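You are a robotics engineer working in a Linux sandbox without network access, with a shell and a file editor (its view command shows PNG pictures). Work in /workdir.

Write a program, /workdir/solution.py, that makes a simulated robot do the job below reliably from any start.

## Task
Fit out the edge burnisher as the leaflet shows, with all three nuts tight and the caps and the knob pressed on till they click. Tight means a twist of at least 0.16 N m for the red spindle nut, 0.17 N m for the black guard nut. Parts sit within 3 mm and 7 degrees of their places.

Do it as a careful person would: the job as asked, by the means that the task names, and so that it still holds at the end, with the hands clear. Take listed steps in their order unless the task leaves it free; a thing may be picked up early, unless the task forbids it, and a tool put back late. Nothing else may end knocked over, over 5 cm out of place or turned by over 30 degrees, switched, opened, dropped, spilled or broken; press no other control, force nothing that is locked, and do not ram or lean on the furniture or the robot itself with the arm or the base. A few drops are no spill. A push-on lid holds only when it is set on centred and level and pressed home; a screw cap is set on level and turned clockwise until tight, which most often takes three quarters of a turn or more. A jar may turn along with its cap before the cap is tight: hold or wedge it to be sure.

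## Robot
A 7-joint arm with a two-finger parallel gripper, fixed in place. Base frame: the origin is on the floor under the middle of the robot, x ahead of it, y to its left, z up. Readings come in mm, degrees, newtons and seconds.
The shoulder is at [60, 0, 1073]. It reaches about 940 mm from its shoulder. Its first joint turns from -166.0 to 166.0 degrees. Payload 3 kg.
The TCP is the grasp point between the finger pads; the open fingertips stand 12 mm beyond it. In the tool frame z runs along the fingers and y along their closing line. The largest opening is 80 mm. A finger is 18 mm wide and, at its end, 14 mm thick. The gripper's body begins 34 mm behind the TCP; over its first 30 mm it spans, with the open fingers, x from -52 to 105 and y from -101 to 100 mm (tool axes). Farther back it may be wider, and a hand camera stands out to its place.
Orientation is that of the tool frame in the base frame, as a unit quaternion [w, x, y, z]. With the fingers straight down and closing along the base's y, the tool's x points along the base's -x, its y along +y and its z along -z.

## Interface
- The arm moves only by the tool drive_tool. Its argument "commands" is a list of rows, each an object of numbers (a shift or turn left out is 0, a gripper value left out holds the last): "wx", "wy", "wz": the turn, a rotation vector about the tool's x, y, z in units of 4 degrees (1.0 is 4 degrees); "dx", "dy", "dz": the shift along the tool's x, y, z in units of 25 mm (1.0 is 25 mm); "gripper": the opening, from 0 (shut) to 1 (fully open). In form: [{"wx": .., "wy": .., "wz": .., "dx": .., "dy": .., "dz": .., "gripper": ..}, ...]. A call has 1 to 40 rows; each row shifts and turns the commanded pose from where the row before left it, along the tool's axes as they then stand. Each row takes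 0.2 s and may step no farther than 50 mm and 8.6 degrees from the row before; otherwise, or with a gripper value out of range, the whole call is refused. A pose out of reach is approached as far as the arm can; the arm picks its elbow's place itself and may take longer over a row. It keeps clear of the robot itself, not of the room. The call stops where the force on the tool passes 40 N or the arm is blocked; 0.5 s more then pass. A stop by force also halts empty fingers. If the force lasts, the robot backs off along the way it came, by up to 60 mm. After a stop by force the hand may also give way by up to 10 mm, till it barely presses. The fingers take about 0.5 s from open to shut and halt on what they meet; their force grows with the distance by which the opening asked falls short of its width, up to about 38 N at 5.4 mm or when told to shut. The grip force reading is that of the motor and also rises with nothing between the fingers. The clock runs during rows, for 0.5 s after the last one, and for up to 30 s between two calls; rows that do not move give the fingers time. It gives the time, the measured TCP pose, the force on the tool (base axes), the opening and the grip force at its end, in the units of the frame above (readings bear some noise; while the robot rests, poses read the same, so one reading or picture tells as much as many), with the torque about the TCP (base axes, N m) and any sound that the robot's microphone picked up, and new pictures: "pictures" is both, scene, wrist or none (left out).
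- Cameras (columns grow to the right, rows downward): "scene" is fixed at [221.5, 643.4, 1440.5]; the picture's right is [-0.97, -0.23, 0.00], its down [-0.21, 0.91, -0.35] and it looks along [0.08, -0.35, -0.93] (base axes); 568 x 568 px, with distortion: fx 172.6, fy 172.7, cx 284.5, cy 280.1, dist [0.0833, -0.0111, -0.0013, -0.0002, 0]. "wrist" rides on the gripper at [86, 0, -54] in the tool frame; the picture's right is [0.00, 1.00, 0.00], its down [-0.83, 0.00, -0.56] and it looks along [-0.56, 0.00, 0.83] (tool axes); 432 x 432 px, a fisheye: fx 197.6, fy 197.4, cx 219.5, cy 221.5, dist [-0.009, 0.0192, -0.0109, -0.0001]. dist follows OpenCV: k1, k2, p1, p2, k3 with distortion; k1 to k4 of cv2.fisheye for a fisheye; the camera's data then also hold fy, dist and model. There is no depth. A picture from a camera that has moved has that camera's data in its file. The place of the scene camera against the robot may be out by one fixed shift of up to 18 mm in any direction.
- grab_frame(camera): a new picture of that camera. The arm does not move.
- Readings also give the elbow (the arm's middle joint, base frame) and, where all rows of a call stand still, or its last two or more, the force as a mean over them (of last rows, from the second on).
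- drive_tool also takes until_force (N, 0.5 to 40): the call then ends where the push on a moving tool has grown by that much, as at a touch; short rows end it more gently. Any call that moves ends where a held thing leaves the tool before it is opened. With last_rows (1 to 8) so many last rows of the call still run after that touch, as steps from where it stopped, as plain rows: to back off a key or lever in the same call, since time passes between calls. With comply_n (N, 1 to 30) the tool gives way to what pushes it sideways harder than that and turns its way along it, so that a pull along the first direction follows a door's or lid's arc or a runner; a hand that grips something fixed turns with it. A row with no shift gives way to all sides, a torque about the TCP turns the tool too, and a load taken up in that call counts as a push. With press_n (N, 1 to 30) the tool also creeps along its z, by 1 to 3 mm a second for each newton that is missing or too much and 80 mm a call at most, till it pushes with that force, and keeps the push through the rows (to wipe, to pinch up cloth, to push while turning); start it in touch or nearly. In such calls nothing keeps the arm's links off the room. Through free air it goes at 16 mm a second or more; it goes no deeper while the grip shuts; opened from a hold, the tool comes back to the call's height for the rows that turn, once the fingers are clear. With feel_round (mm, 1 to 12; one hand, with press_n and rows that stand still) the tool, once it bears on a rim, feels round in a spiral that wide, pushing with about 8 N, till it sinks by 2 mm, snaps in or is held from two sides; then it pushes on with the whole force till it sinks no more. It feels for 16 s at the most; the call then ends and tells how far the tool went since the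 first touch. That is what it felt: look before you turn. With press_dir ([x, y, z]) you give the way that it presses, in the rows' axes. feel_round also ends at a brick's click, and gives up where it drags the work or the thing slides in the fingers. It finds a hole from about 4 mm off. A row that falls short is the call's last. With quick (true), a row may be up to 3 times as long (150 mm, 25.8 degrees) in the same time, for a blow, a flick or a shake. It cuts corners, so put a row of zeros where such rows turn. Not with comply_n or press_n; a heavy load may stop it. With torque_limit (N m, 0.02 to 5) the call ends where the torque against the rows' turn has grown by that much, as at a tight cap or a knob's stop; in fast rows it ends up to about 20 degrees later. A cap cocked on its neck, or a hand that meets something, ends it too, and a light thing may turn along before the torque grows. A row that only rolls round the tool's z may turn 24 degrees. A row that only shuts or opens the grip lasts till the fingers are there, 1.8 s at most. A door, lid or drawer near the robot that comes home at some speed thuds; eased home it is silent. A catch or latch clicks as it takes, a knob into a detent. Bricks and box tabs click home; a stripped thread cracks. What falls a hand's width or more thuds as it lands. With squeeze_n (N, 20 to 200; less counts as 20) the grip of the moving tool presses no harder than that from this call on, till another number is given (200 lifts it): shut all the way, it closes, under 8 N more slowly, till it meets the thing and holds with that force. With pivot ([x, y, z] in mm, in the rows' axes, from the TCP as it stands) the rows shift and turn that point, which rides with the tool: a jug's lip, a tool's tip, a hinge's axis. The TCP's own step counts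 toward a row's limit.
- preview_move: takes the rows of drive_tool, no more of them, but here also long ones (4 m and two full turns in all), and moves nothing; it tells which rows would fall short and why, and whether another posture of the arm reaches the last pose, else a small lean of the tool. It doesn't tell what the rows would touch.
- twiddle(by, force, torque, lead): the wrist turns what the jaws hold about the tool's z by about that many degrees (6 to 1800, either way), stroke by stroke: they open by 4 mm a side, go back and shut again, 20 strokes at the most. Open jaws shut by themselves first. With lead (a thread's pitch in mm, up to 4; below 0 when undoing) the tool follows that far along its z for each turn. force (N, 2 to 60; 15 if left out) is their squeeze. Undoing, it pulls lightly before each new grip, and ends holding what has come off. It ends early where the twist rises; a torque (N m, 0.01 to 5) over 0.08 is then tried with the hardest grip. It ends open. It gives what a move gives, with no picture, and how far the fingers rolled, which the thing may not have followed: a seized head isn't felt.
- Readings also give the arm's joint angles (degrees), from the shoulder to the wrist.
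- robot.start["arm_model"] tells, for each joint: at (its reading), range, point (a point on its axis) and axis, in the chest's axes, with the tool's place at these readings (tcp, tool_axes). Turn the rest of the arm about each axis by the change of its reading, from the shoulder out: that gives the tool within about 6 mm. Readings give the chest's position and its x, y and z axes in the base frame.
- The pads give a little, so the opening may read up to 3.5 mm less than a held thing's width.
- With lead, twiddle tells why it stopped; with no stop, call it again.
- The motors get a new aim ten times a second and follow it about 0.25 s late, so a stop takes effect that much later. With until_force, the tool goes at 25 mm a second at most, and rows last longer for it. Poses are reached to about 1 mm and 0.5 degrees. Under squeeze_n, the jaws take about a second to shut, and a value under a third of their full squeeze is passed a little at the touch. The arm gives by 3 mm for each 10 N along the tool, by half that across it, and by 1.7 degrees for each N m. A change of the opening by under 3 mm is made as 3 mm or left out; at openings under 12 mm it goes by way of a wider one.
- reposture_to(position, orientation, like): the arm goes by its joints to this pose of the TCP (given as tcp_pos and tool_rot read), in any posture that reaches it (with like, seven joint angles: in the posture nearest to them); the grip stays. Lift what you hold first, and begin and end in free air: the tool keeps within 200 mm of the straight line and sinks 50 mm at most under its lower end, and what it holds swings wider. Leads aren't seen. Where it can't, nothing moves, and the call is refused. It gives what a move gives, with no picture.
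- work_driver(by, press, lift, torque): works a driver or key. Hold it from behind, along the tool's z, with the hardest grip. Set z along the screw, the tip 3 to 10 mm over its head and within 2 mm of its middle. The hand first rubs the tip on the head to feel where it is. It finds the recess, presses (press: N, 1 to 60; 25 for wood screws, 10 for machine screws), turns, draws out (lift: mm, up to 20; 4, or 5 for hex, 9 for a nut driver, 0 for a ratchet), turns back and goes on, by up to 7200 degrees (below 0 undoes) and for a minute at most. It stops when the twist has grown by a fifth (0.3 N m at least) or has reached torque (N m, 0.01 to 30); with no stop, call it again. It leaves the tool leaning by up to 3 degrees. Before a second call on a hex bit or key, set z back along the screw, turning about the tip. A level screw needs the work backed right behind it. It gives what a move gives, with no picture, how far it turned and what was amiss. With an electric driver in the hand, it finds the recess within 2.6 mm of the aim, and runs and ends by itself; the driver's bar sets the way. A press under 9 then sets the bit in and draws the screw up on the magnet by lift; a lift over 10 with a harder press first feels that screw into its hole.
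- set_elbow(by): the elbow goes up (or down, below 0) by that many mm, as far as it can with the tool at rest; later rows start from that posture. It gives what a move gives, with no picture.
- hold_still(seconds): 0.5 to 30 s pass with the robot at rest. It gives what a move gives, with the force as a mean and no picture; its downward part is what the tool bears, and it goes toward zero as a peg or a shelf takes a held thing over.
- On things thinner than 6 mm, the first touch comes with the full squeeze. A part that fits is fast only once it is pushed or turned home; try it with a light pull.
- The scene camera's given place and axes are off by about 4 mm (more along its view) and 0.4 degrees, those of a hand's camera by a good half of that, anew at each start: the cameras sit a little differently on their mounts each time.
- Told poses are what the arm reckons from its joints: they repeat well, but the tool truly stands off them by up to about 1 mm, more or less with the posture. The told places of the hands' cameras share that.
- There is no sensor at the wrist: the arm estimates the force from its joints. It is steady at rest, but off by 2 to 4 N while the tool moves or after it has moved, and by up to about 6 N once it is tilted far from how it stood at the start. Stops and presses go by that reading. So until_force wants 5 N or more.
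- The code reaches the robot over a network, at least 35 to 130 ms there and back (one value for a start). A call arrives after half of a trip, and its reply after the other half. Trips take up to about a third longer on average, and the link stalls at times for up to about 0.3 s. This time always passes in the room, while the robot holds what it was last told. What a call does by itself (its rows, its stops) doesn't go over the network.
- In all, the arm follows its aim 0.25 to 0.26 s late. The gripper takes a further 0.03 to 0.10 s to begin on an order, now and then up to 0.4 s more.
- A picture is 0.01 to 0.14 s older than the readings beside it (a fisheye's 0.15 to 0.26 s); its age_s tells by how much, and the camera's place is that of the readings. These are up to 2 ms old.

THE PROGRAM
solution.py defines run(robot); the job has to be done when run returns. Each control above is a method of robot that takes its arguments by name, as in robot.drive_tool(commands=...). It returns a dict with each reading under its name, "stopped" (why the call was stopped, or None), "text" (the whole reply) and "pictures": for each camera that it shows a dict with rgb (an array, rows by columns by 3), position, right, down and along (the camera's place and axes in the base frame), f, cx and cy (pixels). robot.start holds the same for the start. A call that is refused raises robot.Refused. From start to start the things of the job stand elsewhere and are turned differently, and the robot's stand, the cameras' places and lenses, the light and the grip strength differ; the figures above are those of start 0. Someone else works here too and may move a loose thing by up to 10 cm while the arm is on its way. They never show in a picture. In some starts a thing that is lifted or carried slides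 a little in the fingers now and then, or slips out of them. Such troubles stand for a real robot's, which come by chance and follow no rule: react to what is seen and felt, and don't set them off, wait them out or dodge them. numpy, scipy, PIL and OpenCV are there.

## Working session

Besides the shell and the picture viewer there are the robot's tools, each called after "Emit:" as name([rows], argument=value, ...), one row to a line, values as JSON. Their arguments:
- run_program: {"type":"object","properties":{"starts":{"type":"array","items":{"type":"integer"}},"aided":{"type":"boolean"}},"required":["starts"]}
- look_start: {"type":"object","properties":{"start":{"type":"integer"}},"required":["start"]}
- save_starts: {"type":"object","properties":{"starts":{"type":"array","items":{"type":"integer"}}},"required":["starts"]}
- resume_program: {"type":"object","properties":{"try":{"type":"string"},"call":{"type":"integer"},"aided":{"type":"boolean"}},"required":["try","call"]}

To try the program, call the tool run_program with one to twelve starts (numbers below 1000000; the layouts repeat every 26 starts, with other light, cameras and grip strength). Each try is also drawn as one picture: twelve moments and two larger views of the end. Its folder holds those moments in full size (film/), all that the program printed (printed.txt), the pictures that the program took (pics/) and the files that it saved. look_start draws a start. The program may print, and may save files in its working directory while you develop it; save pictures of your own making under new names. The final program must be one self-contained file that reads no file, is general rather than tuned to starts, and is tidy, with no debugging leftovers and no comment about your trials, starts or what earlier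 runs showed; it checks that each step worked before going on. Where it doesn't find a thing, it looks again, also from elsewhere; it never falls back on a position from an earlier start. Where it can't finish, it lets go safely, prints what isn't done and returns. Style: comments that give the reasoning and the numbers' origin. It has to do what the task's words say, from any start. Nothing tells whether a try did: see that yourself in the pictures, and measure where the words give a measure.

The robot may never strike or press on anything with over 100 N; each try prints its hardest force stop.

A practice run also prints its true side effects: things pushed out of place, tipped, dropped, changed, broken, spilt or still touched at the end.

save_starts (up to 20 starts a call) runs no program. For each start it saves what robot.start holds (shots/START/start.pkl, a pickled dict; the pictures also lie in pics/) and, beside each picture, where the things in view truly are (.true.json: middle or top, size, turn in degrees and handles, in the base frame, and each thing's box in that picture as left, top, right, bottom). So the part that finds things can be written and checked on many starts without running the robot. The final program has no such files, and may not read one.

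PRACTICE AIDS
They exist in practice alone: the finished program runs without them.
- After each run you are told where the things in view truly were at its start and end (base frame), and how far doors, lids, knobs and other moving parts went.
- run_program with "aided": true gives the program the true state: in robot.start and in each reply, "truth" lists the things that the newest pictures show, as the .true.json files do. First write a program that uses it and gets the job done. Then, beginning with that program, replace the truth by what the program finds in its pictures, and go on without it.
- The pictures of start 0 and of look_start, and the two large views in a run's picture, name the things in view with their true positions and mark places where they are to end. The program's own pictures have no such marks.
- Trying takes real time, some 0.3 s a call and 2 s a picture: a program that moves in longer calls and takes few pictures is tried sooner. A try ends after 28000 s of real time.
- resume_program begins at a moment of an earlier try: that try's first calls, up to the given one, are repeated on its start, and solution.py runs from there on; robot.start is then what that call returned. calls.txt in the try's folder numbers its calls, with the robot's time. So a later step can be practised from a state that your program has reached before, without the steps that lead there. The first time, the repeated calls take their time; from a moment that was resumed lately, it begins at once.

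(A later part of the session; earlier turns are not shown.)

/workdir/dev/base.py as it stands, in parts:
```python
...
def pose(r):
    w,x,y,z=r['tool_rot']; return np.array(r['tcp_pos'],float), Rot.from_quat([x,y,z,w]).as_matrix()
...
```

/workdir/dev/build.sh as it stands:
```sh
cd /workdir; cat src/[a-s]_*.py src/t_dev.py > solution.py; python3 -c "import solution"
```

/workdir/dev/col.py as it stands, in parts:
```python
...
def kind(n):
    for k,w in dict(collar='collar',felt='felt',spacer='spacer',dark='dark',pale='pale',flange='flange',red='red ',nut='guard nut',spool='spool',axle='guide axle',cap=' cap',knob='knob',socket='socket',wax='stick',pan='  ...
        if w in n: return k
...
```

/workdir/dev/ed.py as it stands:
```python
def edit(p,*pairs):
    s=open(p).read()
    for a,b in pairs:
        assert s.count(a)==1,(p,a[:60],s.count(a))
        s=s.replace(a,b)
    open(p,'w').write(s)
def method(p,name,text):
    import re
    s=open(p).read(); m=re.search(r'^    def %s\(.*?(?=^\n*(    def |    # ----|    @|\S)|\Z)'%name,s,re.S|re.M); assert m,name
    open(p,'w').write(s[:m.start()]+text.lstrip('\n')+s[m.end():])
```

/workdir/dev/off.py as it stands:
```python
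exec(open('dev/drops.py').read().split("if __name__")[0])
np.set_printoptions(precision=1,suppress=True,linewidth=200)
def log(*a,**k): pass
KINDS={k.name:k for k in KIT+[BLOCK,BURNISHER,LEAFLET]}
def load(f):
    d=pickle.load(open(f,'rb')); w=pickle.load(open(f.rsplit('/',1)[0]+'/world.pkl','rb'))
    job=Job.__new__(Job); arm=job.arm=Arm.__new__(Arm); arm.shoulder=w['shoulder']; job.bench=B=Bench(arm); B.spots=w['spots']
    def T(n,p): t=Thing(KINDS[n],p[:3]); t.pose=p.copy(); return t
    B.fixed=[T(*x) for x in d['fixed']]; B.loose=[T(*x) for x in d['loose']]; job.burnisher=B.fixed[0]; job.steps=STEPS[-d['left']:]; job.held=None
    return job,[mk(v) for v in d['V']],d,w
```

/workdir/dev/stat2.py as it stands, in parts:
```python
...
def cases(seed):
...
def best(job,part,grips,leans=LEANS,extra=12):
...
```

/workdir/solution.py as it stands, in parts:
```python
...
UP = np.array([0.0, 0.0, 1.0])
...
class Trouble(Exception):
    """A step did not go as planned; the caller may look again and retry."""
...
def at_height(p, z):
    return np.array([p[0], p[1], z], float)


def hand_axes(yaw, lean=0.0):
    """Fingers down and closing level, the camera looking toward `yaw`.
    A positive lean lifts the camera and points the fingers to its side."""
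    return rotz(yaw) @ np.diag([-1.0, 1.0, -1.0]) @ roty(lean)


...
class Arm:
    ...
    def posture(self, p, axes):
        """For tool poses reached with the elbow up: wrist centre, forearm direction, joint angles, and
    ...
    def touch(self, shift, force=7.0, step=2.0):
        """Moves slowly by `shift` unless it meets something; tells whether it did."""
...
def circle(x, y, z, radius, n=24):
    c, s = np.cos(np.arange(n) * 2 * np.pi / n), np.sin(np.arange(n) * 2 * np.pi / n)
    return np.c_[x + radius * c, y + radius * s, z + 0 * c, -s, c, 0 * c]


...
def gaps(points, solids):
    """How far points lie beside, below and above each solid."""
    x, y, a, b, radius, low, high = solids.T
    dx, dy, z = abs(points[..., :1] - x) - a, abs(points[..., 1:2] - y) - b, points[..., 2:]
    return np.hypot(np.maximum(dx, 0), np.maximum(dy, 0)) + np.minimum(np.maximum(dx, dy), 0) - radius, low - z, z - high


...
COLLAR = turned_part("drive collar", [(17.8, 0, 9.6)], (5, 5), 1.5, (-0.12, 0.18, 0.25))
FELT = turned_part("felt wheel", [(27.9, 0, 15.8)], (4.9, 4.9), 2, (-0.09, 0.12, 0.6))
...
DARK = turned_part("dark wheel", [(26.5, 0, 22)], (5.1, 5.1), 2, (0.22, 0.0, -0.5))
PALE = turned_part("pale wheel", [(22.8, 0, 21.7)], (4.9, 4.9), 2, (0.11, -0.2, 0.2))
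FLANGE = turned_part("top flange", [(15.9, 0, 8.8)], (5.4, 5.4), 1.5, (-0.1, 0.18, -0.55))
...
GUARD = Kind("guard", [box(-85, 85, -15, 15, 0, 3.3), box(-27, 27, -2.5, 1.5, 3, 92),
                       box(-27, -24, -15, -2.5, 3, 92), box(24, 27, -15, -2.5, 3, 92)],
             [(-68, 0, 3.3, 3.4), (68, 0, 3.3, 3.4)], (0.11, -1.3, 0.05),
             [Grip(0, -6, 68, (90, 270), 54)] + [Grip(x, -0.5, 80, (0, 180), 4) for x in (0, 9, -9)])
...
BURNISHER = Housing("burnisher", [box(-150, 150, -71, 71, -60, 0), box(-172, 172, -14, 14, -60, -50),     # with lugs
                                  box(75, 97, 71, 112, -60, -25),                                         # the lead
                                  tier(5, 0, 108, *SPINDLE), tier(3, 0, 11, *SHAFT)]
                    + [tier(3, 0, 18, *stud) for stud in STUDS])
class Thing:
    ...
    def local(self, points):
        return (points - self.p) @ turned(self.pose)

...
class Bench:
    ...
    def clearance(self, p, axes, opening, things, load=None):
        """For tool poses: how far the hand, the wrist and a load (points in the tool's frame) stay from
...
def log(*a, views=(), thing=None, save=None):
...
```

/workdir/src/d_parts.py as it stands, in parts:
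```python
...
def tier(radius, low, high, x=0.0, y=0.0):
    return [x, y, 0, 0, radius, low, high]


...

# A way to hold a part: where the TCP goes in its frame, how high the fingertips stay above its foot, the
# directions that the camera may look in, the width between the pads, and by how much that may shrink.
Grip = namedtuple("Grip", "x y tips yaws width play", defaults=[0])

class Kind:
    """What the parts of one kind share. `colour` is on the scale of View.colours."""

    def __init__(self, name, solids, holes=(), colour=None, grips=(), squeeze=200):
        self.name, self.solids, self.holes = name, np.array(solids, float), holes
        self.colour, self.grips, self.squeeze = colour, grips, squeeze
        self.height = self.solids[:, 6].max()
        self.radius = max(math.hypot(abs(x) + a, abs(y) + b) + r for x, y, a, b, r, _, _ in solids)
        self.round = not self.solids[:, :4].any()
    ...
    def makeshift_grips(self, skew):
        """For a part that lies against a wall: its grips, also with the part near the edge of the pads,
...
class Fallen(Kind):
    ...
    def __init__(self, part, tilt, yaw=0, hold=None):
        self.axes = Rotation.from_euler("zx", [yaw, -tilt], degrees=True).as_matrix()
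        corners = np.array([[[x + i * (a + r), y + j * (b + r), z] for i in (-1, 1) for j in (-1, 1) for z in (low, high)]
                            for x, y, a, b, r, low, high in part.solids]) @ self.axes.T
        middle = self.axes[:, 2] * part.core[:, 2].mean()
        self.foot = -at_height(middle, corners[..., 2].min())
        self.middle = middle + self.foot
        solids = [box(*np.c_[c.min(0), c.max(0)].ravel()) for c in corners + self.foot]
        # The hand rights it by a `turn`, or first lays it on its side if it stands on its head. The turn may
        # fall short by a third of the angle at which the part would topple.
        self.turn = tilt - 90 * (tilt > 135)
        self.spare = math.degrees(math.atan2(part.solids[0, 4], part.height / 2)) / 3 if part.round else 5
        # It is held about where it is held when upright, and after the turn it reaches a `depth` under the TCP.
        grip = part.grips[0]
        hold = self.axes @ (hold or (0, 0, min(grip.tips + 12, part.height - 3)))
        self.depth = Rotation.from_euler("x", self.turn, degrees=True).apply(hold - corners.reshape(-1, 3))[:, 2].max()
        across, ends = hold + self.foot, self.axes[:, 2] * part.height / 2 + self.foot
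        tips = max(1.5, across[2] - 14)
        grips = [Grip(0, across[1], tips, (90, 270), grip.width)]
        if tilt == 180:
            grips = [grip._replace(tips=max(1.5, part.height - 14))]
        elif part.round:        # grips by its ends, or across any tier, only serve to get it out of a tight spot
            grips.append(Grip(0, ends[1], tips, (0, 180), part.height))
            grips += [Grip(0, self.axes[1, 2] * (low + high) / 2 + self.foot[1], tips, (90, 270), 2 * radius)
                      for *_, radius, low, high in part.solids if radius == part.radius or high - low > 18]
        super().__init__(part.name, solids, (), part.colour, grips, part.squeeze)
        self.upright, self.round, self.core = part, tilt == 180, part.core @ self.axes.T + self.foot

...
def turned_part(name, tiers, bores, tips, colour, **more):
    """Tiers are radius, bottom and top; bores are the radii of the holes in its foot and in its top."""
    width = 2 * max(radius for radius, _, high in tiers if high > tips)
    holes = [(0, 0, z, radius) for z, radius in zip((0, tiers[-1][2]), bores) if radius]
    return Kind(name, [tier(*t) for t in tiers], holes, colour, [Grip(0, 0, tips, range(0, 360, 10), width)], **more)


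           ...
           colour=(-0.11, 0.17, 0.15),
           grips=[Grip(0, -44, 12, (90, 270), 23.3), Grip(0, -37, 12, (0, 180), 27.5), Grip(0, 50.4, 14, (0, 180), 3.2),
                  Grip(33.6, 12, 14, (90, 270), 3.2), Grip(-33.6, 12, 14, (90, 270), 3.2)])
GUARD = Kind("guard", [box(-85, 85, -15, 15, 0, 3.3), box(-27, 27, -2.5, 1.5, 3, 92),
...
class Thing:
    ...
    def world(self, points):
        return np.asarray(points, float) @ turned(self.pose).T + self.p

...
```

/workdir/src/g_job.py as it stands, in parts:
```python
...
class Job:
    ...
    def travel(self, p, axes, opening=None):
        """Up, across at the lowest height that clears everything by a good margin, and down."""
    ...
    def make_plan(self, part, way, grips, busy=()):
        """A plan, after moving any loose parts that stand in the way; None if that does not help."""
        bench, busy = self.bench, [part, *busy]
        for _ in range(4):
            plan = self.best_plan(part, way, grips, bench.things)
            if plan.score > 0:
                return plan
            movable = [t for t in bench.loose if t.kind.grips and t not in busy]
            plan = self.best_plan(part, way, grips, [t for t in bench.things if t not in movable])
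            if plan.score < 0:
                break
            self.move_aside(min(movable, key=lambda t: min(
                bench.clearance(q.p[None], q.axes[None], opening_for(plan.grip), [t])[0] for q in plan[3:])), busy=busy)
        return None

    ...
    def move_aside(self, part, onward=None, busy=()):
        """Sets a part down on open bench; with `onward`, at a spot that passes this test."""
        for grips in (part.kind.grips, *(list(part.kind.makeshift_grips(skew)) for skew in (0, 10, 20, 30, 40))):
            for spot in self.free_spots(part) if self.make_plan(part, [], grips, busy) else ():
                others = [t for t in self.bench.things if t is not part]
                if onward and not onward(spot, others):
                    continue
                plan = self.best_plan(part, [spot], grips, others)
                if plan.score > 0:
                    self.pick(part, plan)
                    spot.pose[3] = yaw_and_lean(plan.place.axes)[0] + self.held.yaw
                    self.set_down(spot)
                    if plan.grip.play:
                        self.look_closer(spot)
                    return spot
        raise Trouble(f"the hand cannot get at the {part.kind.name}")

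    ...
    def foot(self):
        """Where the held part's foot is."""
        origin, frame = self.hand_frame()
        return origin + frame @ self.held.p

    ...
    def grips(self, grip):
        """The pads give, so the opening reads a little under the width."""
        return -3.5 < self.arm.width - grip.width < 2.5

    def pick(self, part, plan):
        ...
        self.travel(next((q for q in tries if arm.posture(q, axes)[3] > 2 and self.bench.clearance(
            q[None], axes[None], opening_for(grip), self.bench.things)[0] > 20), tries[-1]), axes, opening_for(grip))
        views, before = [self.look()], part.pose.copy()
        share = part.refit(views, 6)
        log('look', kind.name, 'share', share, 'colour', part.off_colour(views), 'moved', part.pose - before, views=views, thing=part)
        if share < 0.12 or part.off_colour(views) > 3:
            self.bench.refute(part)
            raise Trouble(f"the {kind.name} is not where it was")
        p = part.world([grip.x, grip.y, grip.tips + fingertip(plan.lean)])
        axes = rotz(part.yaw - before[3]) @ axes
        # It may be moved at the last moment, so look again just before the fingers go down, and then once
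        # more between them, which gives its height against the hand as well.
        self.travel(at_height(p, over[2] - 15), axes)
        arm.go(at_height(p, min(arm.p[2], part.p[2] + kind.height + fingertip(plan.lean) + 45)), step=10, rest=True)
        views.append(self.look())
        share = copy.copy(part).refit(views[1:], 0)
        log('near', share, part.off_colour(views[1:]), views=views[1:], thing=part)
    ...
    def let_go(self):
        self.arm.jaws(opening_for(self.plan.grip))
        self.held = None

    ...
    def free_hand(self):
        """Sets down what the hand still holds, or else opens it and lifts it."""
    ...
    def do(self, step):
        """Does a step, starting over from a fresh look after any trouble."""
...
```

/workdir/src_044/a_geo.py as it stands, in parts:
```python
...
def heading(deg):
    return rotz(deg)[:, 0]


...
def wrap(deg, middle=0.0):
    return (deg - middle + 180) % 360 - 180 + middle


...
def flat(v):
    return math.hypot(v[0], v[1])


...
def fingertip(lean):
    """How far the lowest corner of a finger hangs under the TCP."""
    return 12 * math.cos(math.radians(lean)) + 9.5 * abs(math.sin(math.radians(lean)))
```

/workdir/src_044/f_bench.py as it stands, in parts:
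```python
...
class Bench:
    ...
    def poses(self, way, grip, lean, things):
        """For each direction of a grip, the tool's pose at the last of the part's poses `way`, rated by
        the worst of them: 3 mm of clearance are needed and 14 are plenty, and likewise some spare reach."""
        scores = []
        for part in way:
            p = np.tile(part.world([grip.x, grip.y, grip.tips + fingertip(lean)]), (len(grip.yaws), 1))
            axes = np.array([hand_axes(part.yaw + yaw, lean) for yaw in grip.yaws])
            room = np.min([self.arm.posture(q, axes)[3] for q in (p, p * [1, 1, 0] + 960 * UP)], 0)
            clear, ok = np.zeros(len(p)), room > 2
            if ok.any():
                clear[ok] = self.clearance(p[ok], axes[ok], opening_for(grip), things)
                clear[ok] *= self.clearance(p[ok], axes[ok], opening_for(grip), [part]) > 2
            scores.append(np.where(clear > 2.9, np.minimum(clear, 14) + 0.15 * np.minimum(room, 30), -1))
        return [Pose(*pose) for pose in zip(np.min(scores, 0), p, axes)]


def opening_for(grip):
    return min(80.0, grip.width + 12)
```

```bash
cd /workdir; cat > dev/stat3.py <<'E'
exec(open('dev/stat2.py').read().split("if __name__")[0])
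for job,part,l in cases(int(sys.argv[1])):
    k=part.kind
    if flat(part.p-job.arm.shoulder)>872: continue
    G=[g for s in ((0,) if k.round else (0,10,20,30,40)) for g in k.makeshift_grips(s)]
    if k.round: G=[g._replace(x=s*heading(y)[0],y=s*heading(y)[1],yaws=(y,y+180)) for g in k.grips for y in range(0,180,10) for s in (0,8,-8)]
    def top(g): return k.height-4 if k.round or not k.upright.round else k.height*0.7 if abs(wrap(2*g.yaws[0]))<90 else k.height/2-2
    G=[g._replace(tips=max(g.tips,top(g))) for g in G]
    print(l[3:],'| high',best(job,part,G,(0,6,-6,12,-12,22,-22,30,-30,46),7),round(flat(part.p-job.arm.shoulder)),flush=True)
E
(timeout 570 dev/py dev/stat3.py 1 > /tmp/r1 & timeout 570 dev/py dev/stat3.py 2 > /tmp/r2; wait); cat /tmp/r1 /tmp/r2
```

```text
64 10 guard nut 90 burnisher 5 [167.3  47.5] 0 | high (7.8, 12, 10) 722
71 16 axle cap 0 leaflet 2 [-11.7 211.6] 0 | high (3.4, -12, 110) 785
41 19 wax stick 90 leaflet 1 [-24.3 206.9] 114 | high (13.2, -6, 94) 768
63 16 axle cap 0 burnisher 5 [ 69.1 -84.3] 0 | high (2.8, -22, 80) 529
61 15 axle cap 0 burnisher 3 [161.3  45.1] 0 | high (5.3, 22, 0) 706
65 10 guard nut 90 dust pan 6 [ 54.6 -90.7] 0 | high (3.6, -12, 100) 568
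65 16 axle cap 0 dust pan 4 [-14.9 -83.2] 0 | high (-8.8, 0, 90) 578
71 15 axle cap 0 burnisher 2 [160.2 -44.5] 0 | high (4.7, 22, 0) 514
66 15 axle cap 0 leaflet 5 [-117.3  238.7] 0 | high (-15.6, 30, 270) 867
65 7 spindle nut 35 leaflet 5 [-63.3 167.7] 181 | high (-3.9, 22, 241) 833
65 13 guide spool 0 burnisher 2 [-61.9  85.5] 0 | high (6.4, -6, 280) 751
68 5 pale wheel 90 leaflet 5 [-143.6  214.5] 6 | high (2.6, 46, 256) 871
69 7 spindle nut 90 block 2 [235.  -43.2] 121 | high (12.6, 0, 91) 615
69 1 drive collar 0 burnisher 5 [-18.9 -94.1] 0 | high (-2.6, 22, 260) 515
64 19 wax stick 90 burnisher 1 [148.9  94.2] 121 | high (10.1, -6, 241) 761
61 9 guard nut 90 burnisher 0 [-57.7 -82.8] 145 | high (4.9, 22, 265) 528
70 15 axle cap 0 block 3 [249.3  24.8] 0 | high (0.5, 22, 80) 638
69 9 guard nut 90 burnisher 0 [162.8 -25.9] 353 | high (7.4, 6, 3) 607
63 9 guard nut 90 dust pan 3 [ 42.2 -88.4] 0 | high (0.7, 22, 270) 522
61 11 guide axle 98 leaflet 2 [ 68.  223.2] 153 | high (7.5, -12, 103) 850
64 11 guide axle 98 leaflet 2 [ 14.2 181.9] 195 | high (1.0, 6, 245) 825
64 18 wax socket 0 leaflet 5 [ 17.5 193.6] 0 | high (11.6, -12, 110) 837
62 19 wax stick 90 burnisher 1 [-135.    99.5] 343 | high (10.4, 0, 283) 779
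68 15 axle cap 0 burnisher 4 [109.7  82.8] 0 | high (-10.0, 22, 100) 692
64 17 speed knob 90 burnisher 2 [-44.1  86.4] 0 | high (3.2, 12, 90) 727
69 12 guide axle 98 dust pan 5 [-30.9 -98.1] 59 | high (4.2, -6, 79) 511
69 15 axle cap 90 burnisher 2 [159.4  38.3] 0 | high (0.7, 12, 10) 668
66 15 axle cap 0 burnisher 5 [-146.3   83.8] 0 | high (4.5, 6, 90) 760
65 11 guide axle 98 leaflet 3 [-24.2 183.3] 97 | high (-14.6, -22, 137) 844
61 10 guard nut 45 burnisher 4 [170.6 -43.9] 327 | high (13.6, 12, 357) 629
64 12 guide axle 98 dust pan 1 [ 32.5 -95.6] 256 | high (5.4, -12, 106) 551
66 8 guard 98 burnisher 3 [ 14.8 154.2] 208 | high (5.0, 6, 118) 727
62 6 top flange 0 leaflet 5 [ 57.6 202.2] 0 | high (-2.2, -30, 120) 861
66 17 speed knob 90 burnisher 2 [123.9  88.1] 286 | high (0.0, 22, 56) 622
62 8 guard 98 leaflet 2 [-195.   173.4] 263 | high (-2.8, 46, 313) 865
71 2 felt wheel 90 burnisher 5 [41.8 99.9] 156 | high (7.2, 22, 116) 666
64 17 speed knob 90 dust pan 4 [ 39.5 -87.8] 356 | high (-3.0, -12, 106) 560
68 16 axle cap 90 burnisher 2 [121.2  80.4] 0 | high (-6.8, 12, 60) 689
70 0 dust pan 87 burnisher 3 [134.1 132.6] 191 | high (12.6, 0, 261) 706
68 15 axle cap 90 burnisher 1 [-91.7 -79.5] 0 | high (1.6, 12, 270) 579
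65 19 wax stick 90 burnisher 6 [ -1.4 105.2] 162 | high (3.8, 0, 272) 765
70 6 top flange 0 burnisher 1 [57.8 88.1] 0 | high (-10.1, 30, 90) 651
61 7 spindle nut 0 burnisher 3 [ 57.8 105.8] 0 | high (-0.9, 6, 110) 733
65 15 axle cap 90 dust pan 3 [ -5.5 -84.7] 0 | high (-5.8, -6, 90) 576
```

```bash
cd /workdir; cat > /tmp/e.py <<'E'
exec(open('dev/ed.py').read())
import re
s=open('src/d_parts.py').read()
a=s.index('# A way to hold a part'); b=s.index('class Kind:')
s=s[:a]+'''class Grip(namedtuple("Grip", "x y tips yaws width highest rough", defaults=[0, False])):
    """A way to hold a part: where the TCP goes in its frame, how high the fingertips stay above its foot,
    the directions that the camera may look in, the width between the pads, and the highest that the
    fingertips could be and still hold. A rough grip is a makeshift for a tight spot, with smaller margins."""

    def point(self, lean):
        slope = 9.5 * abs(math.sin(math.radians(lean)))     # from a fingertip's middle to its lowest corner
        return [self.x, self.y, max(self.tips - slope * self.rough, 1.5) + fingertip(lean)]

    @property
    def opening(self):
        return min(80.0, self.width + (8 if self.rough else 12))


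'''+s[b:]
open('src/d_parts.py','w').write(s)
method('src/d_parts.py','makeshift_grips','''
    def rough_grips(self, skew, high):
        """For a part that lies against a wall: its grips, also with the part near the edge of the pads.
        Fingers that come askew need a wider opening, and square the part up as they close."""
        cos, tan, grips = math.cos(math.radians(skew)), math.tan(math.radians(skew)), []
        for grip in self.grips:
            width, tips = min(grip.width / cos + 20 * tan, 2 * self.radius), max(grip.tips, grip.highest * high)
            for yaw in {yaw + side * skew for yaw in grip.yaws if yaw < 180 for side in (1, -1)}:
                grips += [Grip(grip.x + x, grip.y + y, tips, (yaw, yaw + 180), width, rough=True)
                          for x, y, _ in np.outer((0, 7, -7), heading(yaw))]
        return grips
''')
edit('src/d_parts.py',
('''        across, ends = hold + self.foot, self.axes[:, 2] * part.height / 2 + self.foot
        tips = max(1.5, across[2] - 14)
        grips = [Grip(0, across[1], tips, (90, 270), grip.width)]
''','''        _, y, z = hold + self.foot
        tips = max(1.5, z - 14)
        grips = [Grip(0, y, tips, (90, 270), grip.width, z - 3)]
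'''),
('''            grips.append(Grip(0, ends[1], tips, (0, 180), part.height))
            grips += [Grip(0, self.axes[1, 2] * (low + high) / 2 + self.foot[1], tips, (90, 270), 2 * radius)
                      for *_, radius, low, high in part.solids if radius == part.radius or high - low > 18]
''','''            _, y, z = self.axes[:, 2] * part.height / 2 + self.foot
            grips.append(Grip(0, y, tips, (0, 180), part.height, z + 3))
            for *_, radius, low, high in part.solids:
                _, y, z = self.axes[:, 2] * (low + high) / 2 + self.foot
                if radius == part.radius or high - low > 18:
                    grips.append(Grip(0, y, tips, (90, 270), 2 * radius, z - 3))
'''),
('''    holes = [(0, 0, z, radius) for z, radius in zip((0, tiers[-1][2]), bores) if radius]
    return Kind(name, [tier(*t) for t in tiers], holes, colour, [Grip(0, 0, tips, range(0, 360, 10), width)], **more)
''','''    holes = [(0, 0, z, radius) for z, radius in zip((0, top), bores) if radius]
    return Kind(name, [tier(*t) for t in tiers], holes, colour, [Grip(0, 0, tips, range(0, 360, 10), width, top - 5)], **more)
'''),
("    width = 2 * max(radius for radius, _, high in tiers if high > tips)\n","    width, top = 2 * max(radius for radius, _, high in tiers if high > tips), tiers[-1][2]\n"),
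('''           grips=[Grip(0, -44, 12, (90, 270), 23.3), Grip(0, -37, 12, (0, 180), 27.5), Grip(0, 50.4, 14, (0, 180), 3.2),
                  Grip(33.6, 12, 14, (90, 270), 3.2), Grip(-33.6, 12, 14, (90, 270), 3.2)])''',
'''           grips=[Grip(0, -44, 12, (90, 270), 23.3, 20), Grip(0, -37, 12, (0, 180), 27.5, 20), Grip(0, 50.4, 14, (0, 180), 3.2, 22),
                  Grip(33.6, 12, 14, (90, 270), 3.2, 22), Grip(-33.6, 12, 14, (90, 270), 3.2, 22)])'''))
for f in ('src/f_bench.py','src/g_job.py'):
    s=open(f).read()
    s=s.replace('''

def opening_for(grip):
    return min(80.0, grip.width + 12)
''','')
    s=re.sub(r'opening_for\(([\w.\[\]]+)\)',r'\1.opening',s)
    open(f,'w').write(s)
edit('src/f_bench.py',
("part.world([grip.x, grip.y, grip.tips + fingertip(lean)])","part.world(grip.point(lean))"),
("np.where(clear > 2.9,","np.where(clear > (0.9 if grip.rough else 2.9),"),
("3 mm of clearance are needed and 14 are plenty, and likewise some spare reach.","3 mm of clearance are needed (1 for a rough grip) and 14 are plenty; spare reach counts too."))
edit('src/g_job.py',
("part.world([grip.x, grip.y, grip.tips + fingertip(plan.lean)])","part.world(grip.point(plan.lean))"),
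('''        for grips in (part.kind.grips, *(list(part.kind.makeshift_grips(skew)) for skew in (0, 10, 20, 30, 40))):
''','''        kind = part.kind
        rough = [kind.rough_grips(skew, high) for skew in range(0, 10 if kind.round else 50, 10) for high in (False, True)]
        for grips in (kind.grips, *rough):
'''),
("if plan.grip.play:","if plan.grip.rough:"),
('''        """The pads give, so the opening reads a little under the width."""
        return -3.5 < self.arm.width - grip.width < 2.5''','''        """The pads give, so the opening reads a little under the width. In a rough grip, any hold will do."""
        return (1 if grip.rough else grip.width - 3.5) < self.arm.width < grip.width + 2.5'''))
E
python3 /tmp/e.py; grep -n "opening_for\|off_centre" src/* dev/t_*.py; cat dev/t_off.py; cat dev/t_deck.py; cat dev/t_left.py
```

```text
dev/t_drop.py:24:                rows[-2]['gripper'] = opening_for(plan.grip) / 80
dev/t_drop.py:26:                rows[max(0, len(rows) - 2 - rng.integers(2))]['gripper'] = opening_for(plan.grip) / 80
dev/t_drop.py:27:            arm.note(arm.robot.drive_tool(commands=rows + [{}] * 5)); arm.opening = opening_for(plan.grip); arm.adopt(); job.held = None
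dev/t_off.py:7:        try: plan, spot = next(((p, s) for s in job.free_spots(part) for p in [job.best_plan(part, [s], off_centre(part.kind.grips), job.bench.things)] if p.score > 0), (None, None))

_place = Job.place; OFF = set()
def place(job, step):
    global LEANS
    if len(job.steps) not in OFF and step.kind in (COLLAR, SPACER, NUT, CAP, KNOB, RED_NUT, WAX):
        OFF.add(len(job.steps)); part = job.find(step.kind); keep = LEANS; LEANS = [(22, 30), (-22, -12)][len(job.steps) % 2]
        try: plan, spot = next(((p, s) for s in job.free_spots(part) for p in [job.best_plan(part, [s], off_centre(part.kind.grips), job.bench.things)] if p.score > 0), (None, None))
        finally: LEANS = keep
        if plan: log('OFFCENTRE', step.kind.name); job.pick(part, plan); job.set_down(spot)
    return _place(job, step)
Job.place = place

_insert = Job.insert; DONE = set(); RNG = None
def insert(job, step):
    global RNG
    RNG = RNG or np.random.default_rng(int(abs(job.burnisher.p[0] * 100)))
    if len(job.steps) in DONE or RNG.random() > PDROP:
        DONE.add(len(job.steps)); return _insert(job, step)
    DONE.add(len(job.steps)); arm, bench, plan = job.arm, job.bench, job.plan
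    for _ in range(300):
        xy = np.clip(np.array(step.spot) + RNG.normal(0, 35, 2), [-135, -56], [135, 56])
        spot = job.seat(step, RNG.choice([8, 25]), tuple(xy))
        low = job.seat(step, 1, tuple(xy))
        if min(np.where(g[2] < 0, g[0], 99).min() for g in [gaps(t.local(low.p), t.kind.solids) for t in bench.fixed]) < step.kind.radius + 2: continue
        place = max(bench.poses([spot], plan.grip, plan.lean, bench.things), key=lambda q: q.score)
        if place.score > 0:
            job.plan = plan._replace(place=place); job.travel(*job.hand_for(spot)[:2]); job.plan = plan
            job.let_go(); job.reached = plan.place
            log('DROPPED', step.kind.name, xy)
            raise Trouble('dropped for a test')
    return _insert(job, step)
Job.insert = insert; PDROP = 0.4

_fb = Job.find_burnisher; _init = Job.__init__
def fb(job):
    views = _fb(job); job.bench.fixed += [job.seat(s, s.home) for s in STEPS[:-LEFT]]; return views
def init(job, robot):
    _init(job, robot); job.steps = STEPS[-LEFT:]; job.arm.go(at_height(job.arm.p, 1050), opening=80.0)
Job.find_burnisher = fb; Job.__init__ = init
```

```bash
cd /workdir; cat dev/t_fall.py; cat dev/t_drop.py
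```

```text
def truth_of(kind, p):
    key = {'spindle nut': 'spindle nut', 'guard': 'yellow', 'axle cap': ' cap'}.get(kind.name, kind.name)
    c = sorted((flat(np.array(t[1]) - p), t) for t in TRUTH if t[1] and key in t[0])
    return c and f'{c[0][0]:.0f} z{c[0][1][1][2] - 740:.0f}'
def run(robot):
    global JOB, LOG
    LOG = open('log.txt', 'w'); JOB = job = Job(Spy(robot)); arm = job.arm; bench = job.bench
    job.survey(job.find_burnisher()); log('found', len(bench.loose))
    rng = np.random.default_rng(int(abs(job.burnisher.p[0] * 100)))
    for kind in TEST:
        try:
            log('==', kind.name)
            part = job.find(kind)
            plan = job.best_plan(part, [], kind.grips[:1], bench.things)
            if plan.score < 0 or part.kind is not kind: log('skip'); continue
            job.pick(part, plan)
            for spot in job.free_spots(part):
                lean = plan.lean + (70 if plan.lean <= 0 else -70)
                ps = [q for q in bench.poses([Thing(CAP, spot.p)], Grip(0, 0, 55, range(0, 360, 10), 30), lean, bench.things) if q.score > 5]
                if ps: break
            q = ps[rng.integers(len(ps))]
            job.travel(q.p + 15 * UP, q.axes); job.let_go(); arm.go(arm.p + 50 * UP)
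            job.survey()
            cand = [t for t in bench.loose if t.kind.upright is kind]
            part = min(cand, key=lambda t: (t.kind is kind, flat(t.p - spot.p)))
            log('FOUND', getattr(part.kind, 'turn', 0), part.kind.round, truth_of(kind, part.p))
            if kind in (SOCKET, CAP, KNOB, NUT) and not part.kind.round and rng.random() < 0.5:
                part.pose[3] += 180; log('FLIP')
            for _ in range(4):
                if part.kind is not kind:
                    part = job.stand_up(part); log('AFTER', getattr(part.kind, 'turn', 0), part.kind.round, truth_of(kind, part.p))
        except Exception as t:
            log('TROUBLE', kind.name, t if isinstance(t, Trouble) else traceback.format_exc(), arm.p, yaw_and_lean(arm.axes))
            with suppress(Trouble):
                if isinstance(t, OutOfReach): arm.untangle()
                job.free_hand(); job.survey()
TEST = [WAX, SOCKET, SPOOL, AXLE, CAP, GUARD, KNOB, NUT]

def save(name, views, **more):
    pickle.dump(dict(V=[dict(rgb=v.rgb, width=v.width, p=v.p, axes=v.axes, f=v.f, centre=v.centre, k=v.k) for v in views], **more), open(name, 'wb'))
def run(robot):
    global JOB, LOG
    LOG = open('log.txt', 'w'); JOB = job = Job(Spy(robot)); arm = job.arm
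    job.survey(job.find_burnisher()); log('found', len(job.bench.loose))
    rng = np.random.default_rng(int(abs(job.burnisher.p[0] * 100)))
    kinds = [RED_NUT, NUT, NUT, AXLE, AXLE, SPOOL, SPOOL, CAP, CAP, KNOB, SOCKET, WAX, SPACER, FLANGE, GUARD]
    for kind in kinds:
        try:
            part = next(t for t in job.bench.loose if t.kind is kind)
            plan = job.best_plan(part, [], kind.grips[:1], job.bench.things)
            if plan.score < 0: log('skip', kind.name); job.bench.loose.remove(part); job.bench.fixed.append(part); continue
            job.pick(part, plan)
            up = at_height(arm.p, 930 + plan.grip.tips)
            rows = [r[0] for r in arm.rows([(up, arm.axes)] * 2)]
            mode = rng.random() < 0.35
            goal = up
            if mode:
                way = job.burnisher.world([job.burnisher.local(up)[0] - 300 * np.sign(job.burnisher.local(up)[0]), job.burnisher.local(up)[1], 0])
                goal = up + 88 * unit(at_height(way - up, 0))
                rows = [r[0] for r in arm.rows([(up, arm.axes)] * 2 + [(goal, arm.axes)])]
                rows[-2]['gripper'] = opening_for(plan.grip) / 80
            else:
                rows[max(0, len(rows) - 2 - rng.integers(2))]['gripper'] = opening_for(plan.grip) / 80
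            arm.note(arm.robot.drive_tool(commands=rows + [{}] * 5)); arm.opening = opening_for(plan.grip); arm.adopt(); job.held = None
            job.look()
            c = sorted((flat(np.array(t[1]) - part.p), t) for t in TRUTH if t[1] and kind.name.split()[-1] in t[0] and (kind.name.split()[0] in t[0]))
            log('DROP', kind.name, 'moving' if mode else 'rising', part.p, c and f'{c[0][0]:.0f} {c[0][1]}')
        except Trouble as t:
            log('TROUBLE', kind.name, t)
            if part in job.bench.loose: job.bench.loose.remove(part)
            job.held = None; arm.jaws(60); arm.go(at_height(arm.p, 950))
    views, truths = [], []
    look = job.look
    def spy():
        views.append(look()); truths.extend(TRUTH); return views[-1]
    job.look = spy; job.survey(); job.look = look
    truth = {(t[0], tuple(np.round(np.array(t[1]) / 4))): t for t in truths if t[1]}
    save('survey.pkl', views, truth=list(truth.values()), fixed=[(t.kind.name, t.pose) for t in job.bench.fixed])
    for i, t in enumerate(truth.values()):
        if any(k.name.split()[-1] in t[0] for k in kinds) and 730 < t[1][2] < 800:
            close, out = [], bearing(np.array(t[1]) - arm.shoulder)
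            for yaw in (-70, 30, 130):
                axes = hand_axes(out + yaw); p = at_height(np.array(t[1]) - 10 * heading(out + yaw), 860)
                if arm.posture(p, axes)[3] > 2 and job.bench.clearance(p[None], axes[None], 80, job.bench.things)[0] > 20:
                    with suppress(Trouble):
                        job.travel(p, axes, 80.0); close.append(job.look())
            if close: save(f'close{i:02d}.pkl', close, truth=t)
```

```bash
cd /workdir; cat > dev/t_wall.py <<'E'

_insert = Job.insert; DONE = set(); RNG = None
def insert(job, step):
    global RNG
    RNG = RNG or np.random.default_rng(int(abs(job.burnisher.p[0] * 100)))
    if len(job.steps) in DONE or RNG.random() > PDROP or step.kind is GUARD:
        DONE.add(len(job.steps)); return _insert(job, step)
    DONE.add(len(job.steps)); arm, bench, plan, kind = job.arm, job.bench, job.plan, step.kind
    tip = RNG.random() < 0.6 and kind not in (FELT, DARK, PALE, COLLAR, FLANGE)
    lean = plan.lean + (70 if plan.lean <= 0 else -70) * tip
    load = job.held.world(np.vstack([circle(0, 0, z, r)[:, :3] for *_, r, lo, hi in kind.solids for z in (lo, hi)])) @ hand_axes(0, plan.lean)
    best = []
    for _ in range(3000):
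        q = job.burnisher.world([RNG.uniform(-230, 230), RNG.uniform(-140, 130), 0]); axes = hand_axes(RNG.uniform(0, 360), lean)
        g = gaps(job.burnisher.local(q + load @ axes.T), BURNISHER.solids[:3])[0].min()
        if not 1.5 < g < 7: continue
        for z in range(765, 860, 10):
            p = at_height(q, z)
            if min(arm.posture(p, axes)[3], arm.posture(at_height(p, 960), axes)[3]) > 5 and bench.clearance(p[None], axes[None], plan.grip.opening, bench.things)[0] > 4 and bench.clearance(p[None], axes[None], plan.grip.opening, bench.things, load)[0] > 1:
                best.append((z, p, axes)); break
        if len(best) > 1: break
    if not best: return _insert(job, step)
    z, p, axes = min(best, key=lambda b: b[0])
    job.travel(p + 50 * UP, axes); arm.touch(-50 * UP, step=5); job.let_go()
    log('DROPPED', kind.name, job.burnisher.local(p), 'tip', tip)
    raise Trouble('dropped for a test')
Job.insert = insert; PDROP = 0.55
_do = Job.do
def do(job, step):
    try: _do(job, step)
    except Trouble as t:
        log('GAVEUP', step.kind.name, t)
        for th in [x for x in job.bench.loose if x.kind.upright is step.kind][:1]: job.bench.loose.remove(th); job.bench.fixed.append(th)
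        job.free_hand()
Job.do = do
E
python3 - <<'E'
exec(open('/workdir/dev/ed.py').read())
edit('/workdir/src/g_job.py',('''                if plan.score > 0:
                    self.pick(part, plan)
                    spot.pose[3]''','''                if plan.score > 0:
                    log('ASIDE', kind.name, getattr(kind, 'turn', 0), 'pass', (kind.grips, *rough).index(grips), plan.grip[:3], 'lean', plan.lean, plan.pick.score, self.burnisher.local(part.p))
                    self.pick(part, plan)
                    spot.pose[3]'''))
E
sh dev/build.sh; cat dev/t_wall.py >> solution.py
```

```text
(no output)
```

Emit:
run_program(starts=[78,80,82,84], aided=true)

```text
start 78: the program ran to its end; ended at 4416 s after 2308 calls; force stops 1, the hardest at 40 N; side effects: eb wax is still touched; picture: runs/045_start78/film.png
truly, at the start (base frame, mm): steel drive collar middle [521.0, 209.0, 745.0], turned -31.0 degrees; white felt wheel middle [315.0, 477.0, 748.0], turned 31.0 degrees; brass wheel spacer middle [150.0, 783.0, 745.0], turned -28.0 degrees; dark wide-groove wheel middle [400.0, 409.0, 751.0], turned 95.0 degrees; pale three-groove wheel middle [213.0, 500.0, 751.0], turned -117.0 degrees; black top flange middle [380.0, 313.0, 744.0], turned 64.0 degrees; grey dust pan middle [442.0, 687.0, 757.0], turned -47.0 degrees; yellow guard middle [776.0, 376.0, 786.0], turned -41.0 degrees; steel guide axle middle [867.0, 169.0, 773.0], turned -64.0 degrees; white guide spool middle [634.0, 589.0, 756.0], turned -153.0 degrees; steel guide axle middle [642.0, 18.0, 773.0], turned -50.0 degrees; white guide spool middle [595.0, 252.0, 756.0], turned -173.0 degrees; brass wax socket middle [708.0, 20.0, 758.0], turned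 76.0 degrees; orange wax stick middle [672.0, 188.0, 766.0], turned 105.0 degrees; red spindle nut middle [300.0, 573.0, 747.0], turned 13.0 degrees; black guard nut middle [864.0, 77.0, 747.0], turned -113.0 degrees
truly, at the end (base frame, mm): white felt wheel middle [532.0, 462.0, 818.0], turned 51.0 degrees; dark wide-groove wheel middle [533.0, 462.0, 847.0], turned -45.0 degrees; pale three-groove wheel middle [532.0, 461.0, 869.0], turned 162.0 degrees; black top flange middle [532.0, 462.0, 884.0], turned -86.0 degrees; grey dust pan middle [499.0, 429.0, 765.0], turned -45.0 degrees; yellow guard middle [568.0, 497.0, 846.0], turned -45.0 degrees; white guide spool middle [446.0, 482.0, 824.0], turned 162.0 degrees; white guide spool middle [552.0, 376.0, 824.0], turned -114.0 degrees; brass wax socket middle [443.0, 547.0, 798.0], turned -62.0 degrees; orange wax stick middle [453.0, 466.0, 1087.0], turned -75.0 degrees; red spindle nut middle [532.0, 462.0, 897.0], turned 100.0 degrees; blue axle cap middle [446.0, 482.0, 847.0], turned 106.0 degrees; black guard nut middle [616.0, 449.0, 811.0], turned -63.0 degrees; blue axle cap middle [552.0, 375.0, 847.0], turned 125.0 degrees; black guard nut middle [520.0, 545.0, 811.0], turned -50.0 degrees; grey speed knob middle [618.0, 372.0, 809.0], turned 83.0 degrees
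Stopped: a pose is out of reach. Not done: wax stick

start 80: the program ran to its end; ended at 171 s after 82 calls; force stops 0; side effects: none; picture: runs/045_start80/film.png
truly, at the start (base frame, mm): steel drive collar middle [345.0, -49.0, 745.0], turned -72.0 degrees; white felt wheel middle [379.0, 338.0, 748.0], turned 145.0 degrees; brass wheel spacer middle [380.0, 28.0, 745.0], turned 26.0 degrees; dark wide-groove wheel middle [340.0, 452.0, 751.0], turned 45.0 degrees; pale three-groove wheel middle [366.0, 582.0, 751.0], turned 147.0 degrees; black top flange middle [613.0, 277.0, 744.0], turned 82.0 degrees; grey dust pan middle [498.0, 423.0, 757.0], turned 153.0 degrees; yellow guard middle [609.0, -163.0, 786.0], turned 52.0 degrees; steel guide axle middle [680.0, 52.0, 773.0], turned -15.0 degrees; white guide spool middle [482.0, -456.0, 756.0], turned 6.0 degrees; steel guide axle middle [304.0, 96.0, 773.0], turned -74.0 degrees; white guide spool middle [540.0, -383.0, 756.0], turned 11.0 degrees; brass wax socket middle [329.0, 169.0, 758.0], turned -31.0 degrees; orange wax stick middle [292.0, -327.0, 766.0], turned 13.0 degrees; red spindle nut middle [385.0, 127.0, 747.0], turned -43.0 degrees; blue axle cap middle [396.0, -102.0, 746.0], turned -82.0 degrees
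truly, at the end (base frame, mm): steel drive collar middle [345.0, -49.0, 745.0], turned -72.0 degrees; brass wheel spacer middle [380.0, 28.0, 745.0], turned 26.0 degrees; dark wide-groove wheel middle [340.0, 452.0, 751.0], turned 45.0 degrees; pale three-groove wheel middle [366.0, 582.0, 751.0], turned 147.0 degrees; grey dust pan middle [498.0, 423.0, 757.0], turned 153.0 degrees; yellow guard middle [609.0, -163.0, 786.0], turned 52.0 degrees; steel guide axle middle [680.0, 52.0, 773.0], turned -15.0 degrees; white guide spool middle [482.0, -456.0, 756.0], turned 6.0 degrees; white guide spool middle [540.0, -383.0, 756.0], turned 11.0 degrees; brass wax socket middle [384.0, 223.0, 758.0], turned -28.0 degrees; red spindle nut middle [601.0, 380.0, 747.0], turned -143.0 degrees; black guard nut middle [651.0, 145.0, 747.0], turned -7.0 degrees; black guard nut middle [385.0, -307.0, 747.0], turned -173.0 degrees; grey speed knob middle [384.0, -175.0, 748.0], turned 62.0 degrees
", line 320, in sample
    return cv2.remap(image, grid, None, how).reshape(pixels.shape[:-1] + image.shape[2:])
           ~~~~~~~~~^^^^^^^^^^^^^^^^^^^^^^^^
cv2.error: OpenCV(4.12.0) /io/opencv/modules/imgproc/src/imgwarp.cpp:1703: error: (-215:Assertion failed) !_map1.empty() in function 'remap'

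start 82: the program ran to its end; ended at 3765 s after 1856 calls; force stops 0; side effects: none; picture: runs/045_start82/film.png
truly, at the start (base frame, mm): steel drive collar middle [468.0, 160.0, 745.0], turned -151.0 degrees; white felt wheel middle [460.0, 370.0, 748.0], turned 122.0 degrees; brass wheel spacer middle [515.0, 484.0, 745.0], turned 173.0 degrees; dark wide-groove wheel middle [646.0, 342.0, 751.0], turned 169.0 degrees; pale three-groove wheel middle [560.0, 333.0, 751.0], turned 27.0 degrees; black top flange middle [464.0, -18.0, 744.0], turned 124.0 degrees; grey dust pan middle [736.0, 458.0, 757.0], turned -73.0 degrees; yellow guard middle [756.0, -199.0, 786.0], turned 173.0 degrees; steel guide axle middle [397.0, -357.0, 773.0], turned 135.0 degrees; white guide spool middle [767.0, 86.0, 756.0], turned 48.0 degrees; steel guide axle middle [548.0, -257.0, 773.0], turned 150.0 degrees; white guide spool middle [726.0, -71.0, 756.0], turned 125.0 degrees; brass wax socket middle [419.0, 231.0, 758.0], turned 57.0 degrees; orange wax stick middle [556.0, -385.0, 766.0], turned 43.0 degrees; red spindle nut middle [784.0, 301.0, 747.0], turned 84.0 degrees; black guard nut middle [775.0, -135.0, 747.0], turned -135.0 degrees
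truly, at the end (base frame, mm): steel drive collar middle [506.0, 210.0, 745.0], turned 120.0 degrees; white felt wheel middle [603.0, 100.0, 808.0], turned 53.0 degrees; dark wide-groove wheel middle [603.0, 100.0, 837.0], turned -148.0 degrees; pale three-groove wheel middle [603.0, 100.0, 859.0], turned 118.0 degrees; black top flange middle [507.0, 62.0, 744.0], turned -73.0 degrees; grey dust pan middle [556.0, 101.0, 765.0], turned -90.0 degrees; yellow guard middle [654.0, 100.0, 846.0], turned -90.0 degrees; white guide spool middle [556.0, 175.0, 824.0], turned 118.0 degrees; white guide spool middle [556.0, 25.0, 824.0], turned -155.0 degrees; brass wax socket middle [600.0, 224.0, 798.0], turned 45.0 degrees; orange wax stick middle [599.0, 224.0, 810.0], turned 103.0 degrees; red spindle nut middle [603.0, 100.0, 897.0], turned 106.0 degrees; blue axle cap middle [556.0, 175.0, 847.0], turned -139.0 degrees; black guard nut middle [653.0, 168.0, 811.0], turned 31.0 degrees; blue axle cap middle [556.0, 25.0, 847.0], turned -90.0 degrees; black guard nut middle [653.0, 32.0, 811.0], turned -40.0 degrees

start 84: the program ran to its end; ended at 5714 s after 2866 calls; force stops 1, the hardest at 54 N; side effects: none; picture: runs/045_start84/film.png
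truly, at the start (base frame, mm): steel drive collar middle [99.0, 670.0, 745.0], turned -86.0 degrees; white felt wheel middle [-29.0, 820.0, 748.0], turned 83.0 degrees; brass wheel spacer middle [226.0, 662.0, 745.0], turned -144.0 degrees; dark wide-groove wheel middle [83.0, 510.0, 751.0], turned -134.0 degrees; pale three-groove wheel middle [267.0, 793.0, 751.0], turned 17.0 degrees; black top flange middle [191.0, 483.0, 744.0], turned -96.0 degrees; grey dust pan middle [173.0, 851.0, 757.0], turned -33.0 degrees; yellow guard middle [474.0, 604.0, 786.0], turned -51.0 degrees; steel guide axle middle [417.0, 265.0, 773.0], turned 79.0 degrees; white guide spool middle [244.0, 411.0, 756.0], turned 24.0 degrees; steel guide axle middle [713.0, 514.0, 773.0], turned -33.0 degrees; white guide spool middle [496.0, 137.0, 756.0], turned -41.0 degrees; brass wax socket middle [401.0, 155.0, 758.0], turned 85.0 degrees; orange wax stick middle [649.0, 357.0, 766.0], turned 174.0 degrees; red spindle nut middle [295.0, 715.0, 747.0], turned 12.0 degrees; blue axle cap middle [579.0, -1.0, 746.0], turned -176.0 degrees
truly, at the end (base frame, mm): white felt wheel middle [357.0, 348.0, 748.0], turned -124.0 degrees; dark wide-groove wheel middle [356.0, 497.0, 831.0], turned -89.0 degrees; pale three-groove wheel middle [356.0, 497.0, 853.0], turned -157.0 degrees; black top flange middle [356.0, 497.0, 868.0], turned -123.0 degrees; grey dust pan middle [323.0, 464.0, 765.0], turned -45.0 degrees; yellow guard middle [391.0, 533.0, 846.0], turned -45.0 degrees; white guide spool middle [376.0, 411.0, 824.0], turned 101.0 degrees; white guide spool middle [270.0, 517.0, 824.0], turned 143.0 degrees; brass wax socket middle [369.0, 358.0, 774.0], turned -32.0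 degrees; orange wax stick middle [265.0, 583.0, 806.0], turned -146.0 degrees; red spindle nut middle [356.0, 497.0, 897.0], turned -25.0 degrees; blue axle cap middle [375.0, 411.0, 847.0], turned -127.0 degrees; black guard nut middle [343.0, 581.0, 811.0], turned -101.0 degrees; blue axle cap middle [270.0, 517.0, 847.0], turned -48.0 degrees; black guard nut middle [439.0, 484.0, 811.0], turned 91.0 degrees; grey speed knob middle [441.0, 407.0, 809.0], turned -41.0 degrees
```

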